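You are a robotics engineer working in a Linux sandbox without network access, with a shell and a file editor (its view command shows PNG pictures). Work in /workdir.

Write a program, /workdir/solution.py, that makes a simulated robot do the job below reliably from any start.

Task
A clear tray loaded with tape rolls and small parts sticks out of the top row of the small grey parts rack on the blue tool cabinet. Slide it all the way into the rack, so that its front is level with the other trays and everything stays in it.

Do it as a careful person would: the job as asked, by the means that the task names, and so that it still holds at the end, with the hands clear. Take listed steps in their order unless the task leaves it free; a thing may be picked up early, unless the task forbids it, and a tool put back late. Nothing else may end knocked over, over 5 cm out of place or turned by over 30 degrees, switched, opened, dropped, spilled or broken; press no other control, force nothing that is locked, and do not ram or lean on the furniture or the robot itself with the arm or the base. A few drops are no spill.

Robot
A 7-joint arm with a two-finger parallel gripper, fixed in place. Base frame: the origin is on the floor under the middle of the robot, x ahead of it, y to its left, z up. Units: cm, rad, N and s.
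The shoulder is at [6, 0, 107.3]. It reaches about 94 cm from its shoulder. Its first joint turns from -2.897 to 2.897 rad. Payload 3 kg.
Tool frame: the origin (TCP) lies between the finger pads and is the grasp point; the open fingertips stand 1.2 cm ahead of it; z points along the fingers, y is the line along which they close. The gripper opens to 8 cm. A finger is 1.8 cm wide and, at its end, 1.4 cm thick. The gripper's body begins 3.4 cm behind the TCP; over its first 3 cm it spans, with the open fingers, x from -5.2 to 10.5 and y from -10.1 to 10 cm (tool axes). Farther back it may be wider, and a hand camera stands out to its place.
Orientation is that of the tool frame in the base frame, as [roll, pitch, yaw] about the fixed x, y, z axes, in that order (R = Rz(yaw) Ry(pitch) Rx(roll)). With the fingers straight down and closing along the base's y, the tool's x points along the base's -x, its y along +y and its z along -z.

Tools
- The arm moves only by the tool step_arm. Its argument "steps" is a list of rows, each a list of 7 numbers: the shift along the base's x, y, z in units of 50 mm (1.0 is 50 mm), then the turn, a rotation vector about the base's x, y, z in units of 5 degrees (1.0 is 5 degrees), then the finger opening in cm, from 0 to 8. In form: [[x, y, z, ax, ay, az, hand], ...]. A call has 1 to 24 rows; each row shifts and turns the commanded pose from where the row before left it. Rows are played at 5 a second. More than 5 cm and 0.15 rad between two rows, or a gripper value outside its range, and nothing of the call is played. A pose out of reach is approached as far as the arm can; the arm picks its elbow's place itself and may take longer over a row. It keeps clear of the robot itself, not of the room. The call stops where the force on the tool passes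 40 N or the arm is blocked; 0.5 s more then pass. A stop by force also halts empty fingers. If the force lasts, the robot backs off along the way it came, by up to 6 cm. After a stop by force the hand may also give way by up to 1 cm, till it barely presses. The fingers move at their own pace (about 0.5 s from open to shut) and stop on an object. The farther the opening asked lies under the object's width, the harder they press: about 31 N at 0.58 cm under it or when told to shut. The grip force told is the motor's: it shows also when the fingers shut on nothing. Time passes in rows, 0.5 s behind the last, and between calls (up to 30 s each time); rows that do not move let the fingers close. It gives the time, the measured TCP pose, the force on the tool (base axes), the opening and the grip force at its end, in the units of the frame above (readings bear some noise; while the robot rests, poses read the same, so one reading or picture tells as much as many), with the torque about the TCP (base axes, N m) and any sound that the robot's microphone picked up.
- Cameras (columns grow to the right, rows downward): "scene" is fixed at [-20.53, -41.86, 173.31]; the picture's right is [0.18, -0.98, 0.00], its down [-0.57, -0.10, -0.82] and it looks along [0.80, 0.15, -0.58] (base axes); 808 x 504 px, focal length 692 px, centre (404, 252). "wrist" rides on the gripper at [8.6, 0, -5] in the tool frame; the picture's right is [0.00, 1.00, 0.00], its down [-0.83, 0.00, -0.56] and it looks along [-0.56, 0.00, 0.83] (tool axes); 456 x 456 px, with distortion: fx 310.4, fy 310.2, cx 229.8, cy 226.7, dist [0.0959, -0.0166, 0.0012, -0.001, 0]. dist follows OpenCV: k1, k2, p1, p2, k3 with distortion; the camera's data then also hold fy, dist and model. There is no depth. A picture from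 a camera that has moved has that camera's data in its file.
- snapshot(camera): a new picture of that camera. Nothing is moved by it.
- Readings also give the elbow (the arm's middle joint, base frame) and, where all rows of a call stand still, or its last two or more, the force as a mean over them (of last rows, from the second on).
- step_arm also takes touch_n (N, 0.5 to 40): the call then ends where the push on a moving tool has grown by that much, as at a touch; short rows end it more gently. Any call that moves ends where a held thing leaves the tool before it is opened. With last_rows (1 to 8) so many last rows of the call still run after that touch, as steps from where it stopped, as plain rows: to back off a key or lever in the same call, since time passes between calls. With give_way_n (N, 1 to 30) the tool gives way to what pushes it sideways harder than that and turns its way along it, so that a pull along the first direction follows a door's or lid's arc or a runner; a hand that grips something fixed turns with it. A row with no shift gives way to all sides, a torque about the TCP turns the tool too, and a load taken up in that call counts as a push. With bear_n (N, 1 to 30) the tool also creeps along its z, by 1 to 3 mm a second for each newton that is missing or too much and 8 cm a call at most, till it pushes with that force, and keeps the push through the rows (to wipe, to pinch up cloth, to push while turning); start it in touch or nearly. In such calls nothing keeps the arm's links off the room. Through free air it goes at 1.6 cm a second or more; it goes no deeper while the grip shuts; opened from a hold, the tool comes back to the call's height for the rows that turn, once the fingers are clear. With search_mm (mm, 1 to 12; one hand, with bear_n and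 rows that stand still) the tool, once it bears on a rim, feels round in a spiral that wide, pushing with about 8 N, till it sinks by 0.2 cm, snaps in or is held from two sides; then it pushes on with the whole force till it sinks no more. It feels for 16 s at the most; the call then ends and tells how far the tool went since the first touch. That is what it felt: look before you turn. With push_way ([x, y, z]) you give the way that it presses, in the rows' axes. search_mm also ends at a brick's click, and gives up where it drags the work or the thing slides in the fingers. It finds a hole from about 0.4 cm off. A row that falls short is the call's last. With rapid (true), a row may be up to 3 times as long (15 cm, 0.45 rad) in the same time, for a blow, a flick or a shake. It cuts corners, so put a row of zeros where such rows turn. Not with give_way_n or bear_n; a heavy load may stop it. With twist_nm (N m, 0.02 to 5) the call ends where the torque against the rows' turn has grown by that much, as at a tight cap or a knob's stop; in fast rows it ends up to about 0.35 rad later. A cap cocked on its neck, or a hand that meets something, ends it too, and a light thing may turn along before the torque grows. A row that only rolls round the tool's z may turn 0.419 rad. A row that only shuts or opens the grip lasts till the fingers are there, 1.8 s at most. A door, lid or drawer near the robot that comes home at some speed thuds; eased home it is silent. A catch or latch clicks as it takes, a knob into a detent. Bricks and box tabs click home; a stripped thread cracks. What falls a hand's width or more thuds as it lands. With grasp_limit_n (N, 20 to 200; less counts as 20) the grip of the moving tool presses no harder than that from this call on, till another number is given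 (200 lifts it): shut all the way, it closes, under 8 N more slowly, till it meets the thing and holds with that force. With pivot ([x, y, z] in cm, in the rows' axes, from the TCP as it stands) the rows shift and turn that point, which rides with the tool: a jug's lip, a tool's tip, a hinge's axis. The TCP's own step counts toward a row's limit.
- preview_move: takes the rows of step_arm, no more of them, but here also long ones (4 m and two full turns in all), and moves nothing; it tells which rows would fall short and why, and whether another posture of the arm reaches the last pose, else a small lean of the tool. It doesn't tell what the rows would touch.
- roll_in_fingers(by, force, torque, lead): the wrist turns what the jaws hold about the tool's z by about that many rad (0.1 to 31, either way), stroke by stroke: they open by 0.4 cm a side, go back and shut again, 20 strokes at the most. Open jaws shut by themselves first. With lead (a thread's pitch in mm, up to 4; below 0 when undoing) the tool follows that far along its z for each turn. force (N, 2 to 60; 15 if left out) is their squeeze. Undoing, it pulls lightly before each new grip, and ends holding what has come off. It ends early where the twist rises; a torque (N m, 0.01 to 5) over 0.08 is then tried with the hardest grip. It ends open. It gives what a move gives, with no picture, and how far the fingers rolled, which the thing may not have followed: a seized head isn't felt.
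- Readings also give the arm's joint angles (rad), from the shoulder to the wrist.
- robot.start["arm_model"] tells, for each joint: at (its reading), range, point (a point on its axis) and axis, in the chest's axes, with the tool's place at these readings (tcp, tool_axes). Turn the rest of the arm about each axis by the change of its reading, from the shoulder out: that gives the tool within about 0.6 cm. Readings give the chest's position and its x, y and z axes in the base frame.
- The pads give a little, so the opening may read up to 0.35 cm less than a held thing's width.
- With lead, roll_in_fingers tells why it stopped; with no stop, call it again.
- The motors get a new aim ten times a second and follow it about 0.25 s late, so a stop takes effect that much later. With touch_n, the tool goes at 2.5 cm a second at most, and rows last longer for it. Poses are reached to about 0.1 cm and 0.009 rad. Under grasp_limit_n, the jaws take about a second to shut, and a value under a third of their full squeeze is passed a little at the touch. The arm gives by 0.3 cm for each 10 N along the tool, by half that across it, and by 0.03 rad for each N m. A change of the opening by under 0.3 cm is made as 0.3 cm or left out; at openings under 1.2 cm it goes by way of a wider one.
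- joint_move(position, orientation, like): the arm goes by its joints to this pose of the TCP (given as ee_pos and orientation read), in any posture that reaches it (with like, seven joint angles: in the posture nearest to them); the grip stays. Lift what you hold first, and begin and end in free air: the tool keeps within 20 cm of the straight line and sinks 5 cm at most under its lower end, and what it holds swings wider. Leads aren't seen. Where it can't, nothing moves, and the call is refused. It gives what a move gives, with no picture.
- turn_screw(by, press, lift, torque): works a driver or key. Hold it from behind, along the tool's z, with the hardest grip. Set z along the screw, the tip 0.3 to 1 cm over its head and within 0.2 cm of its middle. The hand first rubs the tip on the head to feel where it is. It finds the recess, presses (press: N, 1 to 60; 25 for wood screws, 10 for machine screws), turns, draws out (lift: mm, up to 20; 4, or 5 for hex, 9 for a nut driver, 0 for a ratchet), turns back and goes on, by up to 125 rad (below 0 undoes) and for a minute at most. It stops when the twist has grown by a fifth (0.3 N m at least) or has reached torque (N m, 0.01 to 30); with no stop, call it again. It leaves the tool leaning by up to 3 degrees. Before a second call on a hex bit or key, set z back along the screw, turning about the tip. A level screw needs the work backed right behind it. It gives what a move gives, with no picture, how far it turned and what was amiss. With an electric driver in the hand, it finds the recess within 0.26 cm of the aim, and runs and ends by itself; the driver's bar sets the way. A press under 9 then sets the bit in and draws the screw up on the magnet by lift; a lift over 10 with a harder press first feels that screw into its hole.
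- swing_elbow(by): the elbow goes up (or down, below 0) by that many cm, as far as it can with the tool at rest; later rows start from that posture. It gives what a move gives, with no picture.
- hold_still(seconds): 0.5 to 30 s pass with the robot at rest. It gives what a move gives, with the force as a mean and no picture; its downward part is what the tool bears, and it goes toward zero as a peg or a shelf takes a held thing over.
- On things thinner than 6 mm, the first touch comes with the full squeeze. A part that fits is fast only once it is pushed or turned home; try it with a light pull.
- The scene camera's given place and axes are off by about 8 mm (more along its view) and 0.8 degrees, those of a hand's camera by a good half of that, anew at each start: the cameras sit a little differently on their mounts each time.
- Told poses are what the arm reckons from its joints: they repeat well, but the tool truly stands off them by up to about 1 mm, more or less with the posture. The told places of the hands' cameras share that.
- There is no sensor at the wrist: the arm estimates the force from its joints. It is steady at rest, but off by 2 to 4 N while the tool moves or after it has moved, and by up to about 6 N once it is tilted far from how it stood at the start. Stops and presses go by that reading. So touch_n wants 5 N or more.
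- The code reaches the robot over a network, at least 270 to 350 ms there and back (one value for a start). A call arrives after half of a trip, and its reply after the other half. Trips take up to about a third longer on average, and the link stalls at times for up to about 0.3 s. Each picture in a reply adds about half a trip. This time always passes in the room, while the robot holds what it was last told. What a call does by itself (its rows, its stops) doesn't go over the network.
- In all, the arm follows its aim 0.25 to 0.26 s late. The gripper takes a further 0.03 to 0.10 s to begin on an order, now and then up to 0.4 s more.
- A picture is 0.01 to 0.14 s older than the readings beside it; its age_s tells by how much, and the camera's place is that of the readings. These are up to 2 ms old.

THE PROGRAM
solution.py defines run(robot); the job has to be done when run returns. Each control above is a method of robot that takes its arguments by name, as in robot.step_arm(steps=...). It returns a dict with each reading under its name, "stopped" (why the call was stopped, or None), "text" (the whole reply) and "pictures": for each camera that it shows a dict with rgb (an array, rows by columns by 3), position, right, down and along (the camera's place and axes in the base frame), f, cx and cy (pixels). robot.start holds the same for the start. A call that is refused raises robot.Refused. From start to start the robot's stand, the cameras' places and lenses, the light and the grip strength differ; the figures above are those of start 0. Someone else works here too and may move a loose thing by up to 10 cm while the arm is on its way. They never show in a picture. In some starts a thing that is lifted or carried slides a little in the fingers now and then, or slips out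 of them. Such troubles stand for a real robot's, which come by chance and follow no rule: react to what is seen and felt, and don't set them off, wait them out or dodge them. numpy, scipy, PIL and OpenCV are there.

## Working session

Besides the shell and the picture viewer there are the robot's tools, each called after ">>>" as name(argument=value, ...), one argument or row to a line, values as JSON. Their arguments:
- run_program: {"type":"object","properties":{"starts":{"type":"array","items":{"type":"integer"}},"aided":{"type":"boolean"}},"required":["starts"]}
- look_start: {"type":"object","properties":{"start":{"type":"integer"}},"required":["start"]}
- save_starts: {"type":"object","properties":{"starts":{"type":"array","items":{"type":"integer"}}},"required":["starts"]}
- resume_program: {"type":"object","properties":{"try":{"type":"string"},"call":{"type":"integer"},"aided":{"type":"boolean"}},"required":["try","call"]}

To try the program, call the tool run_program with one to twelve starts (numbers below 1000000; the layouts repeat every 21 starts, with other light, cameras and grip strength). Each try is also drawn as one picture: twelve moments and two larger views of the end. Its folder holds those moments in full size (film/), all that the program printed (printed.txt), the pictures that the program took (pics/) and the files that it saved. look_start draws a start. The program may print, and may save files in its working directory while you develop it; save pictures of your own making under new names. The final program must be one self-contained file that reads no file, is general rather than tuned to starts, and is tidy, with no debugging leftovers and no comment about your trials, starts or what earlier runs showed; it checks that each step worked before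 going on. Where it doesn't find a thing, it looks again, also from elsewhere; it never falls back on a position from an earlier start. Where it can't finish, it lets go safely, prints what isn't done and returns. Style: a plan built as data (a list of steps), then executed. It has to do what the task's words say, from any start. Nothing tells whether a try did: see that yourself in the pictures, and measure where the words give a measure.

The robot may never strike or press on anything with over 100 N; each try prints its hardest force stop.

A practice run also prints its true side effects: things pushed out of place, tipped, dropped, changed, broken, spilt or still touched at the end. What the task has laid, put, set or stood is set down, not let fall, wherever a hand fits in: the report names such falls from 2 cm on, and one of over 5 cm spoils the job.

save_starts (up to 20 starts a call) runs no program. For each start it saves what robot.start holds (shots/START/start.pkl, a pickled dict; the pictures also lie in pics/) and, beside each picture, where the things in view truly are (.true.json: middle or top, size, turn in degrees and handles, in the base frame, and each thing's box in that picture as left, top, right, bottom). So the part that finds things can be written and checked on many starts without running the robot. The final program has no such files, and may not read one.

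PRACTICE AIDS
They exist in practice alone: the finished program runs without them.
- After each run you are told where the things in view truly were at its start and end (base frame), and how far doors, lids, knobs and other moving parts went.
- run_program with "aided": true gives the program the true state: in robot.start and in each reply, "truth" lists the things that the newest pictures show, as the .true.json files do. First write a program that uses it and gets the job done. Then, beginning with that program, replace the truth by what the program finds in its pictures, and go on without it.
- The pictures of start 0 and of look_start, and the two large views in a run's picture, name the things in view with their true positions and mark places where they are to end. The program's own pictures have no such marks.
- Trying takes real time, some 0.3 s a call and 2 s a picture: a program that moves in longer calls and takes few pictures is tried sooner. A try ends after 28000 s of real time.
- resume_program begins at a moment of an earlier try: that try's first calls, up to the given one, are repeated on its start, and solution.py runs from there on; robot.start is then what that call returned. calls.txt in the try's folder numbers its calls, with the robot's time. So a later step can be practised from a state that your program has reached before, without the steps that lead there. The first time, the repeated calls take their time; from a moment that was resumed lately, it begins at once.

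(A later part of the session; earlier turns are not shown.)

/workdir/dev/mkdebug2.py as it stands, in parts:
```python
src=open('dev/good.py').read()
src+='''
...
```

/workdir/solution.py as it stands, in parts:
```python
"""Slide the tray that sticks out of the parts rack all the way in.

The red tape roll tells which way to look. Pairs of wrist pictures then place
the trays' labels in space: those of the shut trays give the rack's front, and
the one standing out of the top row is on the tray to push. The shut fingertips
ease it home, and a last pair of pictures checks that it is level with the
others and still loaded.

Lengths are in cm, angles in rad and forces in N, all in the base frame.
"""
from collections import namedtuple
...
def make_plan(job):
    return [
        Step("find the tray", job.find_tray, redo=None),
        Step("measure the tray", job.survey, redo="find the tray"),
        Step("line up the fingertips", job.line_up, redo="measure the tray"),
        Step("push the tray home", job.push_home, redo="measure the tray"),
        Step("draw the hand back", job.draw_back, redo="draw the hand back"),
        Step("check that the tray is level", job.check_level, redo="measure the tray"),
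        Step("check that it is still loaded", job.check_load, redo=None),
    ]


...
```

>>> run_program(
  starts=[21015,3244,3144,17,3020,3033,3068,3047],
)

```text
start 21015: the program ran to its end; ended at 86 s after 65 calls; force stops 0; side effects: none; picture: runs/023_start21015/film.png
truly, at the start (base frame, cm): top right parts cabinet drawer middle [11.9, 53.5, 119.2], slid to 12.0 (shut 0.0, open 12.5); string nut middle [-13.9, 63.2, 116.8], turned 10.0 degrees; top left parts cabinet drawer middle [-13.9, 65.5, 119.2], slid to 0.0 (shut 0.0, open 12.5); string nut middle [-10.5, 63.4, 116.8], turned -2.0 degrees; middle left parts cabinet drawer middle [-13.9, 65.5, 109.5], slid to 0.0 (shut 0.0, open 12.5); top middle parts cabinet drawer middle [-1.0, 65.5, 119.2], slid to 0.0 (shut 0.0, open 12.5); string pack middle [-12.2, 38.5, 98.0], turned 9.0 degrees; string pack middle [-12.6, 38.5, 97.2], turned 2.0 degrees; string pack middle [-13.0, 38.5, 96.4], turned -5.0 degrees; strap button middle [8.5, 54.3, 117.2], turned -5.0 degrees; insulating tape middle [10.1, 49.7, 117.5], turned 0.0 degrees; control knob middle [8.4, 57.7, 117.2], turned 0.0 degrees; middle middle parts cabinet drawer middle [-1.0, 65.5, 109.5], slid to 0.0 (shut 0.0, open 12.5); bottom left parts cabinet drawer middle [-13.9, 65.5, 99.8], slid to 0.0 (shut 0.0, open 12.5); strap button middle [11.9, 53.2, 117.2], turned 11.0 degrees; control knob middle [11.9, 57.7, 117.2], turned 0.0 degrees
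truly, at the end (base frame, cm): top right parts cabinet drawer middle [11.9, 65.5, 119.2], slid to -0.0 (shut 0.0, open 12.5); insulating tape middle [15.1, 60.9, 117.6], turned 0.0 degrees; insulating tape middle [10.1, 61.5, 117.5], turned 0.0 degrees; top middle parts cabinet drawer middle [-1.0, 65.5, 119.2], slid to 0.0 (shut 0.0, open 12.5); control knob middle [11.9, 69.5, 117.2], turned 0.0 degrees; control knob middle [8.4, 69.5, 117.2], turned 0.0 degrees; control knob middle [15.4, 69.5, 117.2], turned 0.0 degrees; middle right parts cabinet drawer middle [11.9, 65.5, 109.5], slid to 0.0 (shut 0.0, open 12.5); bridge saddle middle [15.3, 63.7, 107.1], turned 0.0 degrees; middle middle parts cabinet drawer middle [-1.0, 65.5, 109.5], slid to 0.0 (shut 0.0, open 12.5); bridge saddle middle [11.9, 66.6, 107.1], turned -11.0 degrees; polishing cloth middle [9.2, 43.3, 96.1], its own corners [[-0.6, 32.8, 96.2], [19.1, 33.2, 96.1], [18.7, 53.1, 96.1], [-1.0, 52.6, 96.2]], 100% lying open; top left parts cabinet drawer middle [-13.9, 65.5, 119.2], slid to 0.0 (shut 0.0, open 12.5); bottom right parts cabinet drawer middle [11.9, 65.5, 99.8], slid to 0.0 (shut 0.0, open 12.5); fret wire middle [8.5, 62.6, 97.3], turned 13.0 degrees; fret wire middle [15.3, 62.8, 97.3], turned -8.0 degrees
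truly, parts that move: top right parts cabinet drawer slides from 0 (shut) to 125 (open) mm: 120 at the start, -0 to 120 on the way, -0 at the end; top left parts cabinet drawer slides from 0 (shut) to 125 (open) mm: 0 at the start, 0 to 0 on the way, 0 at the end; middle left parts cabinet drawer slides from 0 (shut) to 125 (open) mm: 0 at the start, 0 to 0 on the way, 0 at the end; top middle parts cabinet drawer slides from 0 (shut) to 125 (open) mm: 0 at the start, 0 to 0 on the way, 0 at the end; middle middle parts cabinet drawer slides from 0 (shut) to 125 (open) mm: 0 at the start, 0 to 0 on the way, 0 at the end; bottom left parts cabinet drawer slides from 0 (shut) to 125 (open) mm: 0 at the start, 0 to 0 on the way, 0 at the end; middle right parts cabinet drawer slides from 0 (shut) to 125 (open) mm: 0 at the start, 0 to 0 on the way, 0 at the end; bottom right parts cabinet drawer slides from 0 (shut) to 125 (open) mm: 0 at the start, 0 to 0 on the way, 0 at the end
MODE blind
start t 0.0 [-25.6  44.5 132.1] [ 1.    0.68  1.86  1.34 -0.7   1.93 -3.64] elbow [  9.  19. 133.] None 
joint t 13.4 [  1.9  43.8 144. ] [ 1.6  -0.1   0.05  1.19  0.01  2.06 -0.  ] elbow [  5.   5. 140.] None 
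step t 16.4 [ -0.8  41.9 142.6] [ 2.69 -0.36 -0.67  1.41 -0.24  1.94  0.2 ] elbow [ 13.   2. 139.] None REACH
step t 17.5 [ -0.8  41.9 142.5] [ 2.69 -0.36 -0.67  1.41 -0.24  1.94  0.2 ] elbow [ 13.   2. 139.] None REACH
step t 18.6 [ -0.8  41.9 142.5] [ 2.69 -0.36 -0.67  1.41 -0.24  1.94  0.2 ] elbow [ 13.   2. 139.] None REACH
joint t 22.9 [  5.8  36.  144. ] [ 1.52 -0.35  0.04  1.44  0.02  2.05 -0.02] elbow [  6.  -3. 140.] None 
step t 29.5 [ -5.4  32.2 135.2] [ 2.61 -0.93 -0.32  2.18 -0.46  1.48  0.48] elbow [ 25.  -8. 132.] None REACH
step t 30.6 [ -5.4  32.2 135.2] [ 2.61 -0.93 -0.32  2.18 -0.46  1.48  0.48] elbow [ 25.  -8. 132.] None REACH
step t 31.7 [ -5.4  32.2 135.2] [ 2.61 -0.93 -0.32  2.18 -0.46  1.48  0.48] elbow [ 25.  -8. 132.] None REACH
step t 32.9 [ -5.4  32.2 135.2] [ 2.61 -0.93 -0.32  2.18 -0.46  1.48  0.48] elbow [ 25.  -8. 132.] None REACH
step t 42.6 [ -5.4  32.2 135.2] [ 2.61 -0.93 -0.32  2.18 -0.46  1.48  0.48] elbow [ 25.  -8. 132.] None REACH
joint t 45.5 [  8.9  35.9 144. ] [ 1.52 -0.35 -0.02  1.45 -0.01  2.05  0.01] elbow [  6.  -3. 140.] None 
Done: find the tray.
Done: measure the tray.
Done: line up the fingertips.
Done: push the tray home.
Done: draw the hand back.
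Done: check that the tray is level.
Done: check that it is still loaded.
The tray is in, 0.00 cm from the plane of the other fronts.

start 3244: the program ran to its end; ended at 60 s after 26 calls; force stops 0; side effects: none; picture: runs/023_start3244/film.png
truly, at the start (base frame, cm): top right parts cabinet drawer middle [11.9, 53.5, 119.2], slid to 12.0 (shut 0.0, open 12.5); string nut middle [-13.9, 63.2, 116.8], turned 10.0 degrees; top left parts cabinet drawer middle [-13.9, 65.5, 119.2], slid to 0.0 (shut 0.0, open 12.5); string nut middle [-10.5, 63.4, 116.8], turned -2.0 degrees; top middle parts cabinet drawer middle [-1.0, 65.5, 119.2], slid to 0.0 (shut 0.0, open 12.5); middle left parts cabinet drawer middle [-13.9, 65.5, 109.5], slid to 0.0 (shut 0.0, open 12.5); strap button middle [8.5, 54.3, 117.2], turned -5.0 degrees; insulating tape middle [10.1, 49.7, 117.5], turned 0.0 degrees; string pack middle [-12.2, 38.5, 98.0], turned 9.0 degrees; control knob middle [8.4, 57.7, 117.2], turned 0.0 degrees; string pack middle [-12.6, 38.5, 97.2], turned 2.0 degrees; string pack middle [-13.0, 38.5, 96.4], turned -5.0 degrees; strap button middle [11.9, 53.2, 117.2], turned 11.0 degrees; middle middle parts cabinet drawer middle [-1.0, 65.5, 109.5], slid to 0.0 (shut 0.0, open 12.5); control knob middle [11.9, 57.7, 117.2], turned 0.0 degrees; insulating tape middle [15.1, 49.1, 117.6], turned 0.0 degrees
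truly, at the end (base frame, cm): top right parts cabinet drawer middle [11.9, 65.5, 119.2], slid to -0.0 (shut 0.0, open 12.5); insulating tape middle [15.1, 61.1, 117.6], turned 0.0 degrees; insulating tape middle [10.1, 61.7, 117.5], turned 0.0 degrees; top middle parts cabinet drawer middle [-1.0, 65.5, 119.2], slid to 0.0 (shut 0.0, open 12.5); control knob middle [11.9, 69.7, 117.2], turned 0.0 degrees; control knob middle [8.4, 69.7, 117.2], turned 0.0 degrees; control knob middle [15.4, 69.7, 117.2], turned 0.0 degrees; middle right parts cabinet drawer middle [11.9, 65.5, 109.5], slid to 0.0 (shut 0.0, open 12.5); bridge saddle middle [15.3, 63.7, 107.1], turned 0.0 degrees; bridge saddle middle [11.9, 66.6, 107.1], turned -11.0 degrees; middle middle parts cabinet drawer middle [-1.0, 65.5, 109.5], slid to 0.0 (shut 0.0, open 12.5); bridge saddle middle [8.5, 68.0, 107.1], turned -2.0 degrees; polishing cloth middle [9.2, 43.3, 96.1], its own corners [[-0.6, 32.8, 96.2], [19.1, 33.2, 96.1], [18.7, 53.1, 96.1], [-1.0, 52.6, 96.2]], 100% lying open; top left parts cabinet drawer middle [-13.9, 65.5, 119.2], slid to 0.0 (shut 0.0, open 12.5); bottom right parts cabinet drawer middle [11.9, 65.5, 99.8], slid to 0.0 (shut 0.0, open 12.5); fret wire middle [8.5, 62.6, 97.3], turned 13.0 degrees
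truly, parts that move: top right parts cabinet drawer slides from 0 (shut) to 125 (open) mm: 120 at the start, -0 to 120 on the way, -0 at the end; top left parts cabinet drawer slides from 0 (shut) to 125 (open) mm: 0 at the start, 0 to 0 on the way, 0 at the end; top middle parts cabinet drawer slides from 0 (shut) to 125 (open) mm: 0 at the start, 0 to 0 on the way, 0 at the end; middle left parts cabinet drawer slides from 0 (shut) to 125 (open) mm: 0 at the start, 0 to 0 on the way, 0 at the end; middle middle parts cabinet drawer slides from 0 (shut) to 125 (open) mm: 0 at the start, 0 to 0 on the way, 0 at the end; kitchen scale tare button slides from 0 (shut) to 2 (open) mm: -0 at the start, -0 to -0 on the way, -0 at the end; middle right parts cabinet drawer slides from 0 (shut) to 125 (open) mm: 0 at the start, 0 to 0 on the way, 0 at the end; bottom right parts cabinet drawer slides from 0 (shut) to 125 (open) mm: 0 at the start, 0 to 0 on the way, 0 at the end
MODE false hint
start t 0.0 [-22.9  42.8 135.2] [ 1.19  1.01  2.22  1.27 -1.09  2.27 -3.45] elbow [  9.  25. 128.] None 
joint t 8.6 [ 38.6  15.4 144. ] [ 0.42 -0.35  0.01  1.45  0.01  2.05 -0.  ] elbow [  3.  -1. 140.] None 
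joint t 22.4 [  7.9  35.9 144. ] [ 1.52 -0.35  0.    1.45 -0.    2.05  0.  ] elbow [  6.  -3. 140.] None 
Done: find the tray.
Done: measure the tray.
Done: line up the fingertips.
Done: push the tray home.
Done: draw the hand back.
Done: check that the tray is level.
Done: check that it is still loaded.
The tray is in, 0.04 cm from the plane of the other fronts.

start 3144: the program ran to its end; ended at 55 s after 26 calls; force stops 0; side effects: none; picture: runs/023_start3144/film.png
truly, at the start (base frame, cm): top right parts cabinet drawer middle [11.9, 53.5, 119.2], slid to 12.0 (shut 0.0, open 12.5); insulating tape middle [15.1, 49.1, 117.6], turned 0.0 degrees; kitchen scale tare button middle [37.5, 37.4, 97.9], slid to -0.0 (shut 0.0, open 0.2); strap button middle [15.3, 53.5, 117.2], turned 1.0 degrees; insulating tape middle [10.1, 49.7, 117.5], turned 0.0 degrees; strap button middle [11.9, 53.2, 117.2], turned 11.0 degrees; control knob middle [15.4, 57.7, 117.2], turned 0.0 degrees; kitchen scale middle [32.0, 46.0, 96.9], turned 0.0 degrees; strap button middle [8.5, 54.3, 117.2], turned -5.0 degrees; control knob middle [11.9, 57.7, 117.2], turned 0.0 degrees
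truly, at the end (base frame, cm): top right parts cabinet drawer middle [11.9, 65.5, 119.2], slid to -0.0 (shut 0.0, open 12.5); insulating tape middle [15.1, 61.0, 117.6], turned 0.0 degrees; insulating tape middle [10.1, 61.6, 117.5], turned 0.0 degrees; top middle parts cabinet drawer middle [-1.0, 65.5, 119.2], slid to 0.0 (shut 0.0, open 12.5); control knob middle [11.9, 69.5, 117.2], turned 0.0 degrees; control knob middle [8.4, 69.5, 117.2], turned 0.0 degrees; control knob middle [15.4, 69.5, 117.2], turned 0.0 degrees; middle right parts cabinet drawer middle [11.9, 65.5, 109.5], slid to 0.0 (shut 0.0, open 12.5); bridge saddle middle [15.3, 63.7, 107.1], turned 0.0 degrees; middle middle parts cabinet drawer middle [-1.0, 65.5, 109.5], slid to 0.0 (shut 0.0, open 12.5); bridge saddle middle [11.9, 66.6, 107.1], turned -11.0 degrees; polishing cloth middle [9.2, 43.3, 96.1], its own corners [[-0.6, 32.8, 96.2], [19.1, 33.2, 96.1], [18.7, 53.1, 96.1], [-1.0, 52.6, 96.2]], 100% lying open; top left parts cabinet drawer middle [-13.9, 65.5, 119.2], slid to 0.0 (shut 0.0, open 12.5); bottom right parts cabinet drawer middle [11.9, 65.5, 99.8], slid to 0.0 (shut 0.0, open 12.5); fret wire middle [8.5, 62.6, 97.3], turned 13.0 degrees; fret wire middle [15.3, 62.8, 97.3], turned -8.0 degrees
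truly, parts that move: top right parts cabinet drawer slides from 0 (shut) to 125 (open) mm: 120 at the start, -0 to 120 on the way, -0 at the end; kitchen scale tare button slides from 0 (shut) to 2 (open) mm: -0 at the start, -0 to -0 on the way, -0 at the end; middle right parts cabinet drawer slides from 0 (shut) to 125 (open) mm: 0 at the start, 0 to 0 on the way, 0 at the end; top middle parts cabinet drawer slides from 0 (shut) to 125 (open) mm: 0 at the start, 0 to 0 on the way, 0 at the end; middle middle parts cabinet drawer slides from 0 (shut) to 125 (open) mm: 0 at the start, 0 to 0 on the way, 0 at the end; top left parts cabinet drawer slides from 0 (shut) to 125 (open) mm: 0 at the start, 0 to 0 on the way, 0 at the end; bottom right parts cabinet drawer slides from 0 (shut) to 125 (open) mm: 0 at the start, 0 to 0 on the way, 0 at the end
MODE false hint
start t 0.0 [ 35.1  24.5 134.7] [ 0.53 -0.46  0.12  1.82  0.05  1.78  0.64] elbow [ -0.  -3. 139.] None 
joint t 4.3 [ 38.2  16.1 144. ] [ 0.45 -0.35  0.    1.45  0.    2.05 -0.  ] elbow [  3.  -1. 140.] None 
joint t 18.0 [  9.8  35.8 144. ] [ 1.41 -0.35  0.04  1.45  0.01  2.05 -0.02] elbow [  5.  -3. 140.] None 
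Done: find the tray.
Done: measure the tray.
Done: line up the fingertips.
Done: push the tray home.
Done: draw the hand back.
Done: check that the tray is level.
Done: check that it is still loaded.
The tray is in, 0.02 cm from the plane of the other fronts.

start 17: the program ran to its end; ended at 58 s after 26 calls; force stops 0; side effects: none; picture: runs/023_start17/film.png
truly, at the start (base frame, cm): top right parts cabinet drawer middle [32.9, -49.8, 119.2], slid to 12.0 (shut 0.0, open 12.5); insulating tape middle [27.6, -49.0, 117.6], turned -135.0 degrees
truly, at the end (base frame, cm): top right parts cabinet drawer middle [41.4, -58.3, 119.2], slid to -0.0 (shut 0.0, open 12.5); insulating tape middle [36.0, -57.4, 117.6], turned -135.0 degrees; insulating tape middle [40.0, -54.2, 117.5], turned -135.0 degrees; top middle parts cabinet drawer middle [50.6, -49.1, 119.2], slid to 0.0 (shut 0.0, open 12.5); control knob middle [44.3, -61.2, 117.2], turned -135.0 degrees; control knob middle [46.8, -58.7, 117.2], turned -135.0 degrees; control knob middle [41.9, -63.7, 117.2], turned -135.0 degrees; middle right parts cabinet drawer middle [41.4, -58.3, 109.5], slid to 0.0 (shut 0.0, open 12.5); bridge saddle middle [37.7, -59.4, 107.1], turned -135.0 degrees; middle middle parts cabinet drawer middle [50.6, -49.1, 109.5], slid to 0.0 (shut 0.0, open 12.5); bridge saddle middle [42.2, -59.1, 107.1], turned -146.0 degrees; polishing cloth middle [27.6, -40.6, 96.1], its own corners [[27.2, -26.3, 96.2], [13.6, -40.5, 96.1], [27.9, -54.3, 96.1], [41.5, -40.0, 96.2]], 100% lying open; top left parts cabinet drawer middle [59.7, -40.0, 119.2], slid to 0.0 (shut 0.0, open 12.5); bottom right parts cabinet drawer middle [41.4, -58.3, 99.8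], slid to 0.0 (shut 0.0, open 12.5); fret wire middle [41.7, -53.8, 97.3], turned -122.0 degrees; fret wire middle [37.1, -58.8, 97.3], turned -143.0 degrees
truly, parts that move: top right parts cabinet drawer slides from 0 (shut) to 125 (open) mm: 120 at the start, -0 to 120 on the way, -0 at the end; kitchen scale tare button slides from 0 (shut) to 2 (open) mm: -0 at the start, -0 to -0 on the way, -0 at the end; middle right parts cabinet drawer slides from 0 (shut) to 125 (open) mm: 0 at the start, 0 to 0 on the way, 0 at the end; top middle parts cabinet drawer slides from 0 (shut) to 125 (open) mm: 0 at the start, 0 to 0 on the way, 0 at the end; middle middle parts cabinet drawer slides from 0 (shut) to 125 (open) mm: 0 at the start, 0 to 0 on the way, 0 at the end; top left parts cabinet drawer slides from 0 (shut) to 125 (open) mm: 0 at the start, 0 to 0 on the way, 0 at the end; middle left parts cabinet drawer slides from 0 (shut) to 125 (open) mm: 0 at the start, 0 to 0 on the way, 0 at the end; bottom right parts cabinet drawer slides from 0 (shut) to 125 (open) mm: 0 at the start, 0 to 0 on the way, 0 at the end
MODE false hint
start t 0.0 [ -8.1 -40.2 139. ] [-1.82 -0.26 -0.07  1.51 -0.02  1.89 -1.89] elbow [  6.   0. 140.] None 
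joint t 5.8 [-10.6 -31.9 144. ] [-2.08 -0.36  0.02  1.45  0.01  2.04 -0.01] elbow [  8.   3. 140.] None 
joint t 19.0 [ 24.  -31.2 144. ] [-1.01 -0.35 -0.02  1.45 -0.01  2.04  0.01] elbow [  4.   3. 140.] None 
Done: find the tray.
Done: measure the tray.
Done: line up the fingertips.
Done: push the tray home.
Done: draw the hand back.
Done: check that the tray is level.
Done: check that it is still loaded.
The tray is in, 0.01 cm from the plane of the other fronts.

start 3020: the program ran to its end; ended at 77 s after 40 calls; force stops 0; side effects: none; picture: runs/023_start3020/film.png
truly, at the start (base frame, cm): top right parts cabinet drawer middle [32.9, -49.8, 119.2], slid to 12.0 (shut 0.0, open 12.5); string nut middle [58.1, -38.4, 116.8], turned -125.0 degrees; string pack middle [39.4, -22.1, 98.0], turned -126.0 degrees; top left parts cabinet drawer middle [59.7, -40.0, 119.2], slid to 0.0 (shut 0.0, open 12.5); string pack middle [39.7, -21.8, 97.2], turned -133.0 degrees; insulating tape middle [31.5, -45.8, 117.5], turned -135.0 degrees; string pack middle [40.0, -21.6, 96.4], turned -140.0 degrees; strap button middle [35.9, -48.0, 117.2], turned -140.0 degrees
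truly, at the end (base frame, cm): top right parts cabinet drawer middle [41.4, -58.3, 119.2], slid to -0.0 (shut 0.0, open 12.5); insulating tape middle [36.0, -57.4, 117.6], turned -135.0 degrees; insulating tape middle [39.9, -54.2, 117.5], turned -135.0 degrees; top middle parts cabinet drawer middle [50.6, -49.1, 119.2], slid to 0.0 (shut 0.0, open 12.5); control knob middle [44.3, -61.1, 117.2], turned -135.0 degrees; control knob middle [46.7, -58.7, 117.2], turned -135.0 degrees; control knob middle [41.8, -63.6, 117.2], turned -135.0 degrees; middle right parts cabinet drawer middle [41.4, -58.3, 109.5], slid to 0.0 (shut 0.0, open 12.5); bridge saddle middle [37.7, -59.4, 107.1], turned -135.0 degrees; middle middle parts cabinet drawer middle [50.6, -49.1, 109.5], slid to 0.0 (shut 0.0, open 12.5); bridge saddle middle [42.2, -59.1, 107.1], turned -146.0 degrees; polishing cloth middle [27.6, -40.6, 96.1], its own corners [[27.2, -26.3, 96.2], [13.6, -40.5, 96.1], [27.9, -54.3, 96.1], [41.5, -40.0, 96.2]], 100% lying open; string nut middle [58.1, -38.4, 116.8], turned -125.0 degrees; top left parts cabinet drawer middle [59.7, -40.0, 119.2], slid to 0.0 (shut 0.0, open 12.5); bottom right parts cabinet drawer middle [41.4, -58.3, 99.8], slid to 0.0 (shut 0.0, open 12.5); fret wire middle [41.7, -53.8, 97.3], turned -122.0 degrees
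truly, parts that move: top right parts cabinet drawer slides from 0 (shut) to 125 (open) mm: 120 at the start, -0 to 120 on the way, -0 at the end; top left parts cabinet drawer slides from 0 (shut) to 125 (open) mm: 0 at the start, 0 to 0 on the way, 0 at the end; top middle parts cabinet drawer slides from 0 (shut) to 125 (open) mm: 0 at the start, 0 to 0 on the way, 0 at the end; middle left parts cabinet drawer slides from 0 (shut) to 125 (open) mm: 0 at the start, 0 to 0 on the way, 0 at the end; middle right parts cabinet drawer slides from 0 (shut) to 125 (open) mm: 0 at the start, 0 to 0 on the way, 0 at the end; middle middle parts cabinet drawer slides from 0 (shut) to 125 (open) mm: 0 at the start, 0 to 0 on the way, 0 at the end; bottom right parts cabinet drawer slides from 0 (shut) to 125 (open) mm: 0 at the start, 0 to 0 on the way, 0 at the end
MODE blind
start t 0.0 [ 38.7  -9.  136.5] [-0.05 -0.56 -0.13  1.84 -0.07  1.86 -0.18] elbow [ -4.  -0. 138.] None 
joint t 2.9 [ 40.7  -9.6 144. ] [-0.25 -0.35 -0.01  1.45 -0.01  2.05  0.  ] elbow [  3.   1. 140.] None 
joint t 13.6 [ 35.4 -20.9 144. ] [-0.6  -0.35 -0.02  1.45 -0.    2.04  0.  ] elbow [  3.   2. 140.] None 
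joint t 26.4 [ 41.9   2.9 144. ] [ 0.07 -0.35  0.01  1.44  0.    2.05 -0.  ] elbow [  3.  -0. 140.] None 
joint t 37.1 [ 26.4 -29.7 144. ] [-0.95 -0.35 -0.01  1.45 -0.    2.04  0.  ] elbow [  4.   2. 140.] None 
Done: find the tray.
Done: measure the tray.
Done: line up the fingertips.
Done: push the tray home.
Done: draw the hand back.
Done: check that the tray is level.
Done: check that it is still loaded.
The tray is in, 0.05 cm from the plane of the other fronts.

start 3033: the program ran to its end; ended at 53 s after 25 calls; force stops 0; side effects: none; picture: runs/023_start3033/film.png
truly, at the start (base frame, cm): top right parts cabinet drawer middle [36.5, -46.3, 119.2], slid to 12.0 (shut 0.0, open 12.5); insulating tape middle [31.1, -45.4, 117.6], turned -135.0 degrees
truly, at the end (base frame, cm): top right parts cabinet drawer middle [45.0, -54.8, 119.2], slid to -0.0 (shut 0.0, open 12.5); insulating tape middle [39.6, -53.9, 117.6], turned -135.0 degrees; insulating tape middle [43.6, -50.7, 117.5], turned -135.0 degrees; top middle parts cabinet drawer middle [54.1, -45.6, 119.2], slid to 0.0 (shut 0.0, open 12.5); control knob middle [47.9, -57.7, 117.2], turned -135.0 degrees; control knob middle [50.4, -55.2, 117.2], turned -135.0 degrees; control knob middle [45.4, -60.2, 117.2], turned -135.0 degrees; middle right parts cabinet drawer middle [45.0, -54.8, 109.5], slid to 0.0 (shut 0.0, open 12.5); bridge saddle middle [41.3, -55.9, 107.1], turned -135.0 degrees; middle middle parts cabinet drawer middle [54.1, -45.6, 109.5], slid to 0.0 (shut 0.0, open 12.5); string nut middle [59.4, -37.4, 116.8], turned -137.0 degrees; bridge saddle middle [45.7, -55.5, 107.1], turned -146.0 degrees; polishing cloth middle [31.2, -37.1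, 96.1], its own corners [[30.7, -22.7, 96.2], [17.1, -37.0, 96.1], [31.4, -50.8, 96.1], [45.0, -36.5, 96.2]], 100% lying open; top left parts cabinet drawer middle [63.2, -36.5, 119.2], slid to 0.0 (shut 0.0, open 12.5); bottom right parts cabinet drawer middle [45.0, -54.8, 99.8], slid to 0.0 (shut 0.0, open 12.5); fret wire middle [45.3, -50.3, 97.3], turned -122.0 degrees
truly, parts that move: top right parts cabinet drawer slides from 0 (shut) to 125 (open) mm: 120 at the start, -0 to 120 on the way, -0 at the end; kitchen scale tare button slides from 0 (shut) to 2 (open) mm: -0 at the start, -0 to -0 on the way, -0 at the end; top middle parts cabinet drawer slides from 0 (shut) to 125 (open) mm: 0 at the start, 0 to 0 on the way, 0 at the end; middle right parts cabinet drawer slides from 0 (shut) to 125 (open) mm: 0 at the start, 0 to 0 on the way, 0 at the end; middle middle parts cabinet drawer slides from 0 (shut) to 125 (open) mm: 0 at the start, 0 to 0 on the way, 0 at the end; top left parts cabinet drawer slides from 0 (shut) to 125 (open) mm: 0 at the start, 0 to 0 on the way, 0 at the end; bottom right parts cabinet drawer slides from 0 (shut) to 125 (open) mm: 0 at the start, 0 to 0 on the way, 0 at the end
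MODE false hint
start t 0.0 [ -5.4 -40.7 141.5] [-1.76 -0.22 -0.06  1.4  -0.01  1.96 -1.83] elbow [  5.  -1. 140.] None 
joint t 4.3 [ -8.7 -32.8 144. ] [-2.02 -0.36  0.02  1.45  0.    2.04 -0.01] elbow [  8.   3. 140.] None 
joint t 16.5 [ 25.8 -30.1 144. ] [-1.01 -0.35  0.01  1.45  0.    2.05 -0.  ] elbow [  4.   3. 140.] None 
Done: find the tray.
Done: measure the tray.
Done: line up the fingertips.
Done: push the tray home.
Done: draw the hand back.
Done: check that the tray is level.
Done: check that it is still loaded.
The tray is in, 0.04 cm from the plane of the other fronts.

start 3068: the program ran to its end; ended at 58 s after 26 calls; force stops 0; side effects: none; picture: runs/023_start3068/film.png
truly, at the start (base frame, cm): top right parts cabinet drawer middle [49.8, 47.1, 119.2], slid to 12.0 (shut 0.0, open 12.5); kitchen scale tare button middle [56.5, 17.6, 97.9], slid to -0.0 (shut 0.0, open 0.2); insulating tape middle [48.9, 41.7, 117.6], turned -45.0 degrees
truly, at the end (base frame, cm): top right parts cabinet drawer middle [58.3, 55.6, 119.2], slid to -0.0 (shut 0.0, open 12.5); insulating tape middle [57.3, 50.1, 117.6], turned -45.0 degrees; insulating tape middle [54.1, 54.1, 117.5], turned -45.0 degrees; strap button middle [56.4, 58.5, 117.2], turned -50.0 degrees; top middle parts cabinet drawer middle [49.1, 64.7, 119.2], slid to 0.0 (shut 0.0, open 12.5); control knob middle [61.1, 58.4, 117.2], turned -45.0 degrees; control knob middle [58.6, 60.9, 117.2], turned -45.0 degrees; control knob middle [63.6, 55.9, 117.2], turned -45.0 degrees; middle right parts cabinet drawer middle [58.3, 55.6, 109.5], slid to 0.0 (shut 0.0, open 12.5); bridge saddle middle [59.4, 51.9, 107.1], turned -45.0 degrees; middle middle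 parts cabinet drawer middle [49.1, 64.7, 109.5], slid to 0.0 (shut 0.0, open 12.5); bridge saddle middle [59.0, 56.3, 107.1], turned -56.0 degrees; polishing cloth middle [40.6, 41.8, 96.1], its own corners [[26.3, 41.3, 96.2], [40.5, 27.7, 96.1], [54.3, 42.0, 96.1], [40.0, 55.6, 96.2]], 100% lying open; top left parts cabinet drawer middle [40.0, 73.9, 119.2], slid to 0.0 (shut 0.0, open 12.5); bottom right parts cabinet drawer middle [58.3, 55.6, 99.8], slid to 0.0 (shut 0.0, open 12.5); fret wire middle [53.8, 55.9, 97.3], turned -32.0 degrees
truly, parts that move: top right parts cabinet drawer slides from 0 (shut) to 125 (open) mm: 120 at the start, -0 to 120 on the way, -0 at the end; kitchen scale tare button slides from 0 (shut) to 2 (open) mm: -0 at the start, -0 to -0 on the way, -0 at the end; top middle parts cabinet drawer slides from 0 (shut) to 125 (open) mm: 0 at the start, 0 to 0 on the way, 0 at the end; middle right parts cabinet drawer slides from 0 (shut) to 125 (open) mm: 0 at the start, 0 to 0 on the way, 0 at the end; middle middle parts cabinet drawer slides from 0 (shut) to 125 (open) mm: 0 at the start, 0 to 0 on the way, 0 at the end; top left parts cabinet drawer slides from 0 (shut) to 125 (open) mm: 0 at the start, 0 to 0 on the way, 0 at the end; bottom right parts cabinet drawer slides from 0 (shut) to 125 (open) mm: 0 at the start, 0 to 0 on the way, 0 at the end
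MODE false hint
start t 0.0 [ 52.4   3.3 137.9] [ 0.03 -0.16  0.04  1.44  0.    1.86  0.07] elbow [  9.   0. 140.] None 
joint t 4.4 [ 41.6  -6.1 144.1] [-0.16 -0.35 -0.    1.44 -0.    2.05  0.  ] elbow [  3.   1. 140.] None 
joint t 19.1 [ 30.2  26.6 144. ] [ 0.82 -0.35  0.01  1.45  0.    2.05 -0.  ] elbow [  4.  -2. 140.] None 
Done: find the tray.
Done: measure the tray.
Done: line up the fingertips.
Done: push the tray home.
Done: draw the hand back.
Done: check that the tray is level.
Done: check that it is still loaded.
The tray is in, 0.01 cm from the plane of the other fronts.

start 3047: the program ran to its end; ended at 99 s after 48 calls; force stops 0; side effects: none; picture: runs/023_start3047/film.png
truly, at the start (base frame, cm): top right parts cabinet drawer middle [49.8, 47.1, 119.2], slid to 12.0 (shut 0.0, open 12.5); string pack middle [22.1, 53.5, 98.0], turned -36.0 degrees; string pack middle [21.8, 53.8, 97.2], turned -43.0 degrees
truly, at the end (base frame, cm): top right parts cabinet drawer middle [58.3, 55.6, 119.2], slid to -0.0 (shut 0.0, open 12.5); insulating tape middle [57.4, 50.1, 117.6], turned -45.0 degrees; insulating tape middle [54.2, 54.1, 117.5], turned -45.0 degrees; top middle parts cabinet drawer middle [49.1, 64.7, 119.2], slid to 0.0 (shut 0.0, open 12.5); control knob middle [61.2, 58.4, 117.2], turned -45.0 degrees; control knob middle [58.7, 60.9, 117.2], turned -45.0 degrees; control knob middle [63.6, 56.0, 117.2], turned -45.0 degrees; middle right parts cabinet drawer middle [58.3, 55.6, 109.5], slid to 0.0 (shut 0.0, open 12.5); bridge saddle middle [59.4, 51.9, 107.1], turned -45.0 degrees; bridge saddle middle [59.1, 56.3, 107.1], turned -56.0 degrees; middle middle parts cabinet drawer middle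 [49.1, 64.7, 109.5], slid to 0.0 (shut 0.0, open 12.5); polishing cloth middle [40.6, 41.8, 96.1], its own corners [[26.3, 41.3, 96.2], [40.5, 27.7, 96.1], [54.3, 42.0, 96.1], [40.0, 55.6, 96.2]], 100% lying open; top left parts cabinet drawer middle [40.0, 73.8, 119.2], slid to 0.0 (shut 0.0, open 12.5); bottom right parts cabinet drawer middle [58.3, 55.6, 99.8], slid to 0.0 (shut 0.0, open 12.5); fret wire middle [53.8, 55.9, 97.3], turned -32.0 degrees; fret wire middle [58.8, 51.3, 97.3], turned -53.0 degrees
truly, parts that move: top right parts cabinet drawer slides from 0 (shut) to 125 (open) mm: 120 at the start, -0 to 120 on the way, -0 at the end; top middle parts cabinet drawer slides from 0 (shut) to 125 (open) mm: 0 at the start, 0 to 0 on the way, 0 at the end; top left parts cabinet drawer slides from 0 (shut) to 125 (open) mm: 0 at the start, 0 to 0 on the way, 0 at the end; middle middle parts cabinet drawer slides from 0 (shut) to 125 (open) mm: 0 at the start, 0 to 0 on the way, 0 at the end; middle right parts cabinet drawer slides from 0 (shut) to 125 (open) mm: 0 at the start, 0 to 0 on the way, 0 at the end; bottom right parts cabinet drawer slides from 0 (shut) to 125 (open) mm: 0 at the start, 0 to 0 on the way, 0 at the end
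MODE blind
start t 0.0 [  1.2  45.7 135.6] [ 1.78 -0.21 -0.08  1.56 -0.02  1.79  1.69] elbow [  6.   2. 140.] None 
joint t 6.3 [  0.7  49.7 143.9] [ 1.66  0.16  0.02  0.84 -0.    2.14  0.  ] elbow [  5.  13. 137.] None 
step t 13.8 [ -0.4  33.5 135.3] [ 2.69 -0.99 -0.4   2.15 -0.6   1.59  0.62] elbow [ 27.  -7. 131.] None REACH
step t 19.4 [ -1.6  33.3 135.4] [ 2.85 -1.03 -0.43  2.14 -0.69  1.65  0.72] elbow [ 29.  -3. 130.] None REACH
joint t 23.1 [ 14.6  34.9 144. ] [ 1.28 -0.35  0.03  1.45  0.01  2.04 -0.01] elbow [  5.  -3. 140.] None 
joint t 38.3 [ -3.6  49.1 143.9] [ 1.74  0.17  0.03  0.84 -0.    2.14  0.  ] elbow [  4.  13. 137.] None 
step t 45.6 [ -6.6  31.7 135.3] [ 0.14  1.18  2.66  2.13 -0.82  1.77  0.68] elbow [ 32.   7. 126.] None REACH
step t 46.7 [ -6.6  31.7 135.3] [ 0.14  1.18  2.66  2.13 -0.82  1.77  0.68] elbow [ 32.   7. 126.] None REACH
step t 47.7 [ -6.6  31.7 135.3] [ 0.14  1.18  2.66  2.13 -0.82  1.77  0.68] elbow [ 32.   7. 126.] None REACH
step t 49.3 [ -6.6  31.7 135.6] [ 0.14  1.18  2.66  2.12 -0.81  1.77  0.68] elbow [ 32.   7. 126.] None REACH
joint t 57.8 [ 26.1  29.9 144. ] [ 0.94 -0.35  0.02  1.45  0.01  2.05 -0.01] elbow [  4.  -2. 140.] None 
Done: find the tray.
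Done: measure the tray.
Done: line up the fingertips.
Done: push the tray home.
Done: draw the hand back.
Done: check that the tray is level.
Done: check that it is still loaded.
The tray is in, 0.00 cm from the plane of the other fronts.
```

```bash
cd /workdir && sed -i 's|Step("line up the fingertips", job.line_up, redo="measure the tray"),|Step("line up the fingertips", job.line_up, redo="find the tray"),|' dev/good.py && python3 - <<'EOF'
s=open('dev/good.py').read()
old=s[:s.index('Lengths are in cm')]
s=s.replace(old,'''"""Slide the tray that sticks out of the parts rack all the way in.

The red tape roll tells which way to look, and the arm turns there in a posture
that leaves its joints room. Pairs of wrist pictures then place the trays'
labels in space: those of the shut trays give the rack's front, and the one
standing out of the top row is on the tray to push. The shut fingertips ease it
home, and a last pair of pictures checks that it is level with the others and
still loaded.

''')
open('dev/good.py','w').write(s)
EOF
cp dev/good.py solution.py && awk 'length>100{print FILENAME": "FNR}' solution.py; python3 -m pyflakes solution.py 2>/dev/null; python3 -c "import solution"; sed -n 1,85p solution.py; echo ...; sed -n '/^class Arm/,/def survey/p' solution.py; echo ...; sed -n '/^def make_plan/,$p' solution.py
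```

```text
"""Slide the tray that sticks out of the parts rack all the way in.

The red tape roll tells which way to look, and the arm turns there in a posture
that leaves its joints room. Pairs of wrist pictures then place the trays'
labels in space: those of the shut trays give the rack's front, and the one
standing out of the top row is on the tray to push. The shut fingertips ease it
home, and a last pair of pictures checks that it is level with the others and
still loaded.

Lengths are in cm, angles in rad and forces in N, all in the base frame.
"""
from collections import namedtuple
from itertools import product

import cv2
import numpy as np
from scipy.optimize import minimize
from scipy.spatial.transform import Rotation

# The robot.
UP = np.array([0.0, 0.0, 1.0])
SHOULDER = np.array([6.0, 0.0, 107.3])
CAMERA_IN_TOOL = np.array([8.6, 0.0, -5.0])
MOUNT_SHIFT = 3.0                   # the most that the camera may be off along its view
MOUNT_TWIST = 0.045                 # and about it
OPEN, SHUT = 8.0, 0.0
MAX_ROWS = 24
SHIFT_UNIT, TURN_UNIT = 5.0, np.radians(5)
ROW_SHIFT, ROW_TURN = 2.0, 0.07     # mean size of a row in free air

# The ready posture: fingers down, elbow up and the wrist in the middle of its range.
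READY_POSTURE = (-0.35, 0.0, 1.45, 0.0, 2.04, 0.0)      # the joints after the first
POSTURE_WITHIN = 0.7
READY_HEIGHT = 144.0
READY_RADII = (36.0, 44.0, 50.0)    # the TCP's distance from the shoulder
READY_TURNS = np.radians([0, -15, 15, -30, 30, -45, 45])
CLEAR_HEIGHT = 140.0                # from here a move by the joints stays over the rack

# The things.
ROLL_DIAMETER, ROLL_CORE, ROLL_HEIGHT = 5.7, 3.6, 1.6
LETTERING_WIDTH, LETTERING_HEIGHT = (1.5, 8.0), (0.35, 2.0)
TRAY_WIDTH, TRAY_HEIGHT, TRAY_DEPTH = 12.9, 9.7, 16.0

# Looking. A tilt is the fingers' lean from straight down.
BASELINE = 8.0                      # between the two pictures of a pair
SEARCH_RADIUS = (24.0, 38.0)        # the camera's distance from the shoulder
SEARCH_RISE = 29.0                  # its height over the shoulder
SEARCH_FROM_ROLL = 26.0
SEARCH_TILT = np.radians(24)
SEARCH_FAN = np.radians([0, -20, 20, -40, 40, -60, 60])
SEARCH_LOOKS = 20
ROLL_SCORE = 0.5                    # the least likeness that counts as a roll
VAIN_COST = 0.1                     # what a look in vain takes from the promise
VAIN_ANGLE = np.radians(15)         # of the lookouts this near it
SURVEY_TILT = np.radians(36)
SURVEY_FROM_TRAY, SURVEY_FROM_RACK = 18.0, 24.0
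SURVEY_PLACES = ((0.0, 1.0, 4.5), (2.0, 4.0, 8.0), (1.0, -2.0, 2.0))    # back, aside, up
LEVEL_WITHIN = 0.2

# Pushing.
PUSH_TILT = np.radians(45)
TIP_AHEAD, TIP_BELOW = 1.2, 0.2     # where the shut fingertips touch, from the TCP
STANDOFF = MOUNT_SHIFT + 1.5
SLIDE_ROW, CREEP_ROW = 0.45, 0.2
PUSH_FORCES = (9.0, 13.0, 18.0)     # what ends the first push and any later ones
RETRIES = 4

# Where the camera stands to search, looking outward from the shoulder, and
# how likely the tray is to show from there.
Lookout = namedtuple("Lookout", "heading radius promise")
# A label's middle, and the horizontal way into the face that bears it.
Label = namedtuple("Label", "middle inward")
# A tray's label, the way into the rack, how far the tray stands before the
# other fronts, and the side on which most of them lie (1 left, -1 right).
Tray = namedtuple("Tray", "label inward out side")
# A step of the plan, and the step to go back to if it doesn't work.
Step = namedtuple("Step", "name action redo")


class Unfinished(Exception):
    """A step didn't work."""


class OutOfReach(Unfinished):
    """The arm couldn't take a pose."""
...
class Arm:
    """The robot, moved by poses instead of rows."""

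    def __init__(self, robot):
        self.robot = robot
        self.reading = robot.start

    @property
    def position(self):
        return np.array(self.reading["ee_pos"], float)

    @property
    def rotation(self):
        return Rotation.from_euler("xyz", self.reading["orientation"])

    def play(self, rows, **options):
        """Play rows of (shift, turn, opening); tell whether something stopped them."""
        steps = [[*map(float, shift / SHIFT_UNIT), *map(float, turn / TURN_UNIT), opening]
                 for shift, turn, opening in rows]
        for i in range(0, len(steps), MAX_ROWS):
            self.reading = self.robot.step_arm(steps=steps[i:i + MAX_ROWS], **options)
            if self.reading["stopped"]:
                return True
            if "out of reach" in self.reading["text"]:
                break
        return False

    def is_at(self, position, rotation):
        return (np.linalg.norm(self.position - position) < 0.5
                and (rotation * self.rotation.inv()).magnitude() < 0.04)

    def go(self, position, rotation, opening):
        """Go through free air on an arc round the shoulder, easing in and out."""
        for _ in range(3):
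            begin = to_polar(self.position)
            change = to_polar(position) - begin
            change[0] = wrapped(change[0])
            turn = (rotation * self.rotation.inv()).as_rotvec()
            length = np.linalg.norm(change * [max(begin[1], begin[1] + change[1]), 1, 1])
            count = int(np.ceil(max(4, length / ROW_SHIFT, np.linalg.norm(turn) / ROW_TURN)))
            t = np.linspace(0, 1, count + 1)
            shares = (t + 3 * t ** 2 - 2 * t ** 3) / 2
            path = np.array([from_polar(*(begin + share * change)) for share in shares])
            rows = [(shift, turn * share, opening)
                    for shift, share in zip(np.diff(path, axis=0), np.diff(shares))]
            if self.play(rows + [(np.zeros(3), np.zeros(3), opening)] * 2):
                raise Unfinished(f"the arm was {self.reading['stopped']}")
            if self.is_at(position, rotation):
                return
        raise OutOfReach("the arm can't reach that place")

    def slide(self, position, row, **options):
        """Go straight, fingers shut, in rows up to that long; tell whether something stopped it."""
        way = position - self.position
        count = max(1, int(np.ceil(np.linalg.norm(way) / row)))
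        return self.play([(way / count, np.zeros(3), SHUT)] * count, **options)

    def unwind(self, heading, radius):
        """Go by the joints into the ready posture at that place; tell whether the arm got there."""
        posture = np.array([wrapped(heading), *READY_POSTURE])
        try:
            self.reading = self.robot.joint_move(
                position=from_polar(heading, radius, READY_HEIGHT).tolist(),
                orientation=tool_facing(level(heading), 0.0).as_euler("xyz").tolist(),
                like=posture.tolist())
        except self.robot.Refused:
            return False
        if self.reading["stopped"]:
            raise Unfinished(f"the arm was {self.reading['stopped']}")
        return np.abs(self.reading["joint angles"] - posture).max() < POSTURE_WITHIN

    def face(self, heading):
        """Rise clear, then take the ready posture as near that heading as there is a way to."""
        rise = CLEAR_HEIGHT - self.position[2]
        if rise > 0.5 and self.slide(self.position + rise * UP, ROW_SHIFT / 2):
            raise Unfinished(f"the arm was {self.reading['stopped']}")
        for turn, radius in product(READY_TURNS, READY_RADII):
            if self.unwind(heading + turn, radius):
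                return
        raise OutOfReach("the arm found no way into its ready posture")

    def snapshot(self, camera):
        return View(self.robot.snapshot(camera=camera)["pictures"][camera])

    def look_from(self, places, direction, tilt):
        """Wrist views from these places of the camera."""
        rotation = tool_facing(direction, tilt)
        views = []
        for place in places:
            self.go(place - rotation.apply(CAMERA_IN_TOOL), rotation, OPEN)
            views.append(self.snapshot("wrist"))
        return views


# ---------------------------------------------------------------- the job

class Job:
    """The steps of the job, and what they have learnt."""

    def __init__(self, robot):
        self.arm = Arm(robot)
        self.lookouts = roll_lookouts([View(p) for p in robot.start["pictures"].values()])
        self.lookouts += [Lookout(to_polar(self.arm.position)[0] + turn, radius, ROLL_SCORE)
                          for radius in (SEARCH_RADIUS[0], np.mean(SEARCH_RADIUS))
                          for turn in SEARCH_FAN]
        self.tried = []
        self.tray = None
        self.roll_before = self.roll_now = False
        self.pushes = 0
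        self.at_tray = False

    def promise(self, lookout):
        vain = sum(abs(wrapped(lookout.heading - old.heading)) < VAIN_ANGLE for old in self.tried)
        return lookout.promise - VAIN_COST * vain

    def next_lookout(self):
        """The most promising lookout that isn't next to one already used."""
        fresh = [lookout for lookout in self.lookouts
                 if all(np.linalg.norm(camera_place(lookout) - camera_place(old)) > 2.5
                        for old in self.tried)]
        if not fresh:
            raise Unfinished("no tray was seen in any direction")
        self.tried.append(max(fresh, key=self.promise))
        return self.tried[-1]

    def find_tray(self):
        for _ in range(SEARCH_LOOKS):
            lookout = self.next_lookout()
            place, ahead = camera_place(lookout), level(lookout.heading)
            aside = left_of(ahead) * BASELINE / 2
            try:
                self.arm.face(lookout.heading)
                pair = self.arm.look_from([place - aside, place + aside], ahead, SEARCH_TILT)
            except OutOfReach:
                continue
            tray = loaded_tray(pair, least=2)
            if tray:
                self.tray = tray
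                return
            self.lookouts += roll_lookouts(pair + [self.arm.snapshot("scene")])
        raise Unfinished("no tray was seen")

    def survey(self):
...
def make_plan(job):
    return [
        Step("find the tray", job.find_tray, redo=None),
        Step("measure the tray", job.survey, redo="find the tray"),
        Step("line up the fingertips", job.line_up, redo="find the tray"),
        Step("push the tray home", job.push_home, redo="measure the tray"),
        Step("draw the hand back", job.draw_back, redo="draw the hand back"),
        Step("check that the tray is level", job.check_level, redo="measure the tray"),
        Step("check that it is still loaded", job.check_load, redo=None),
    ]


def execute(plan, let_go, failures):
    """Run the steps in order, going back after a failure; return those left undone."""
    names = [step.name for step in plan]
    index, retries = 0, RETRIES
    while index < len(plan):
        step = plan[index]
        try:
            step.action()
            print(f"Done: {step.name}.")
            index += 1
        except failures as failure:
            print(f"Failed to {step.name}: {failure}.")
            try:
                let_go()
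            except failures as trouble:
                print(f"Failed to let go: {trouble}.")
                break
            if step.redo is None or retries == 0:
                break
            index, retries = names.index(step.redo), retries - 1
    return names[index:]


def run(robot):
    job = Job(robot)
    undone = execute(make_plan(job), job.draw_back, (Unfinished, robot.Refused))
    if undone:
        print(f"Not done: {'; '.join(undone)}.")
    else:
        print(f"The tray is in, {abs(job.tray.out):.2f} cm from the plane of the other fronts.")
```

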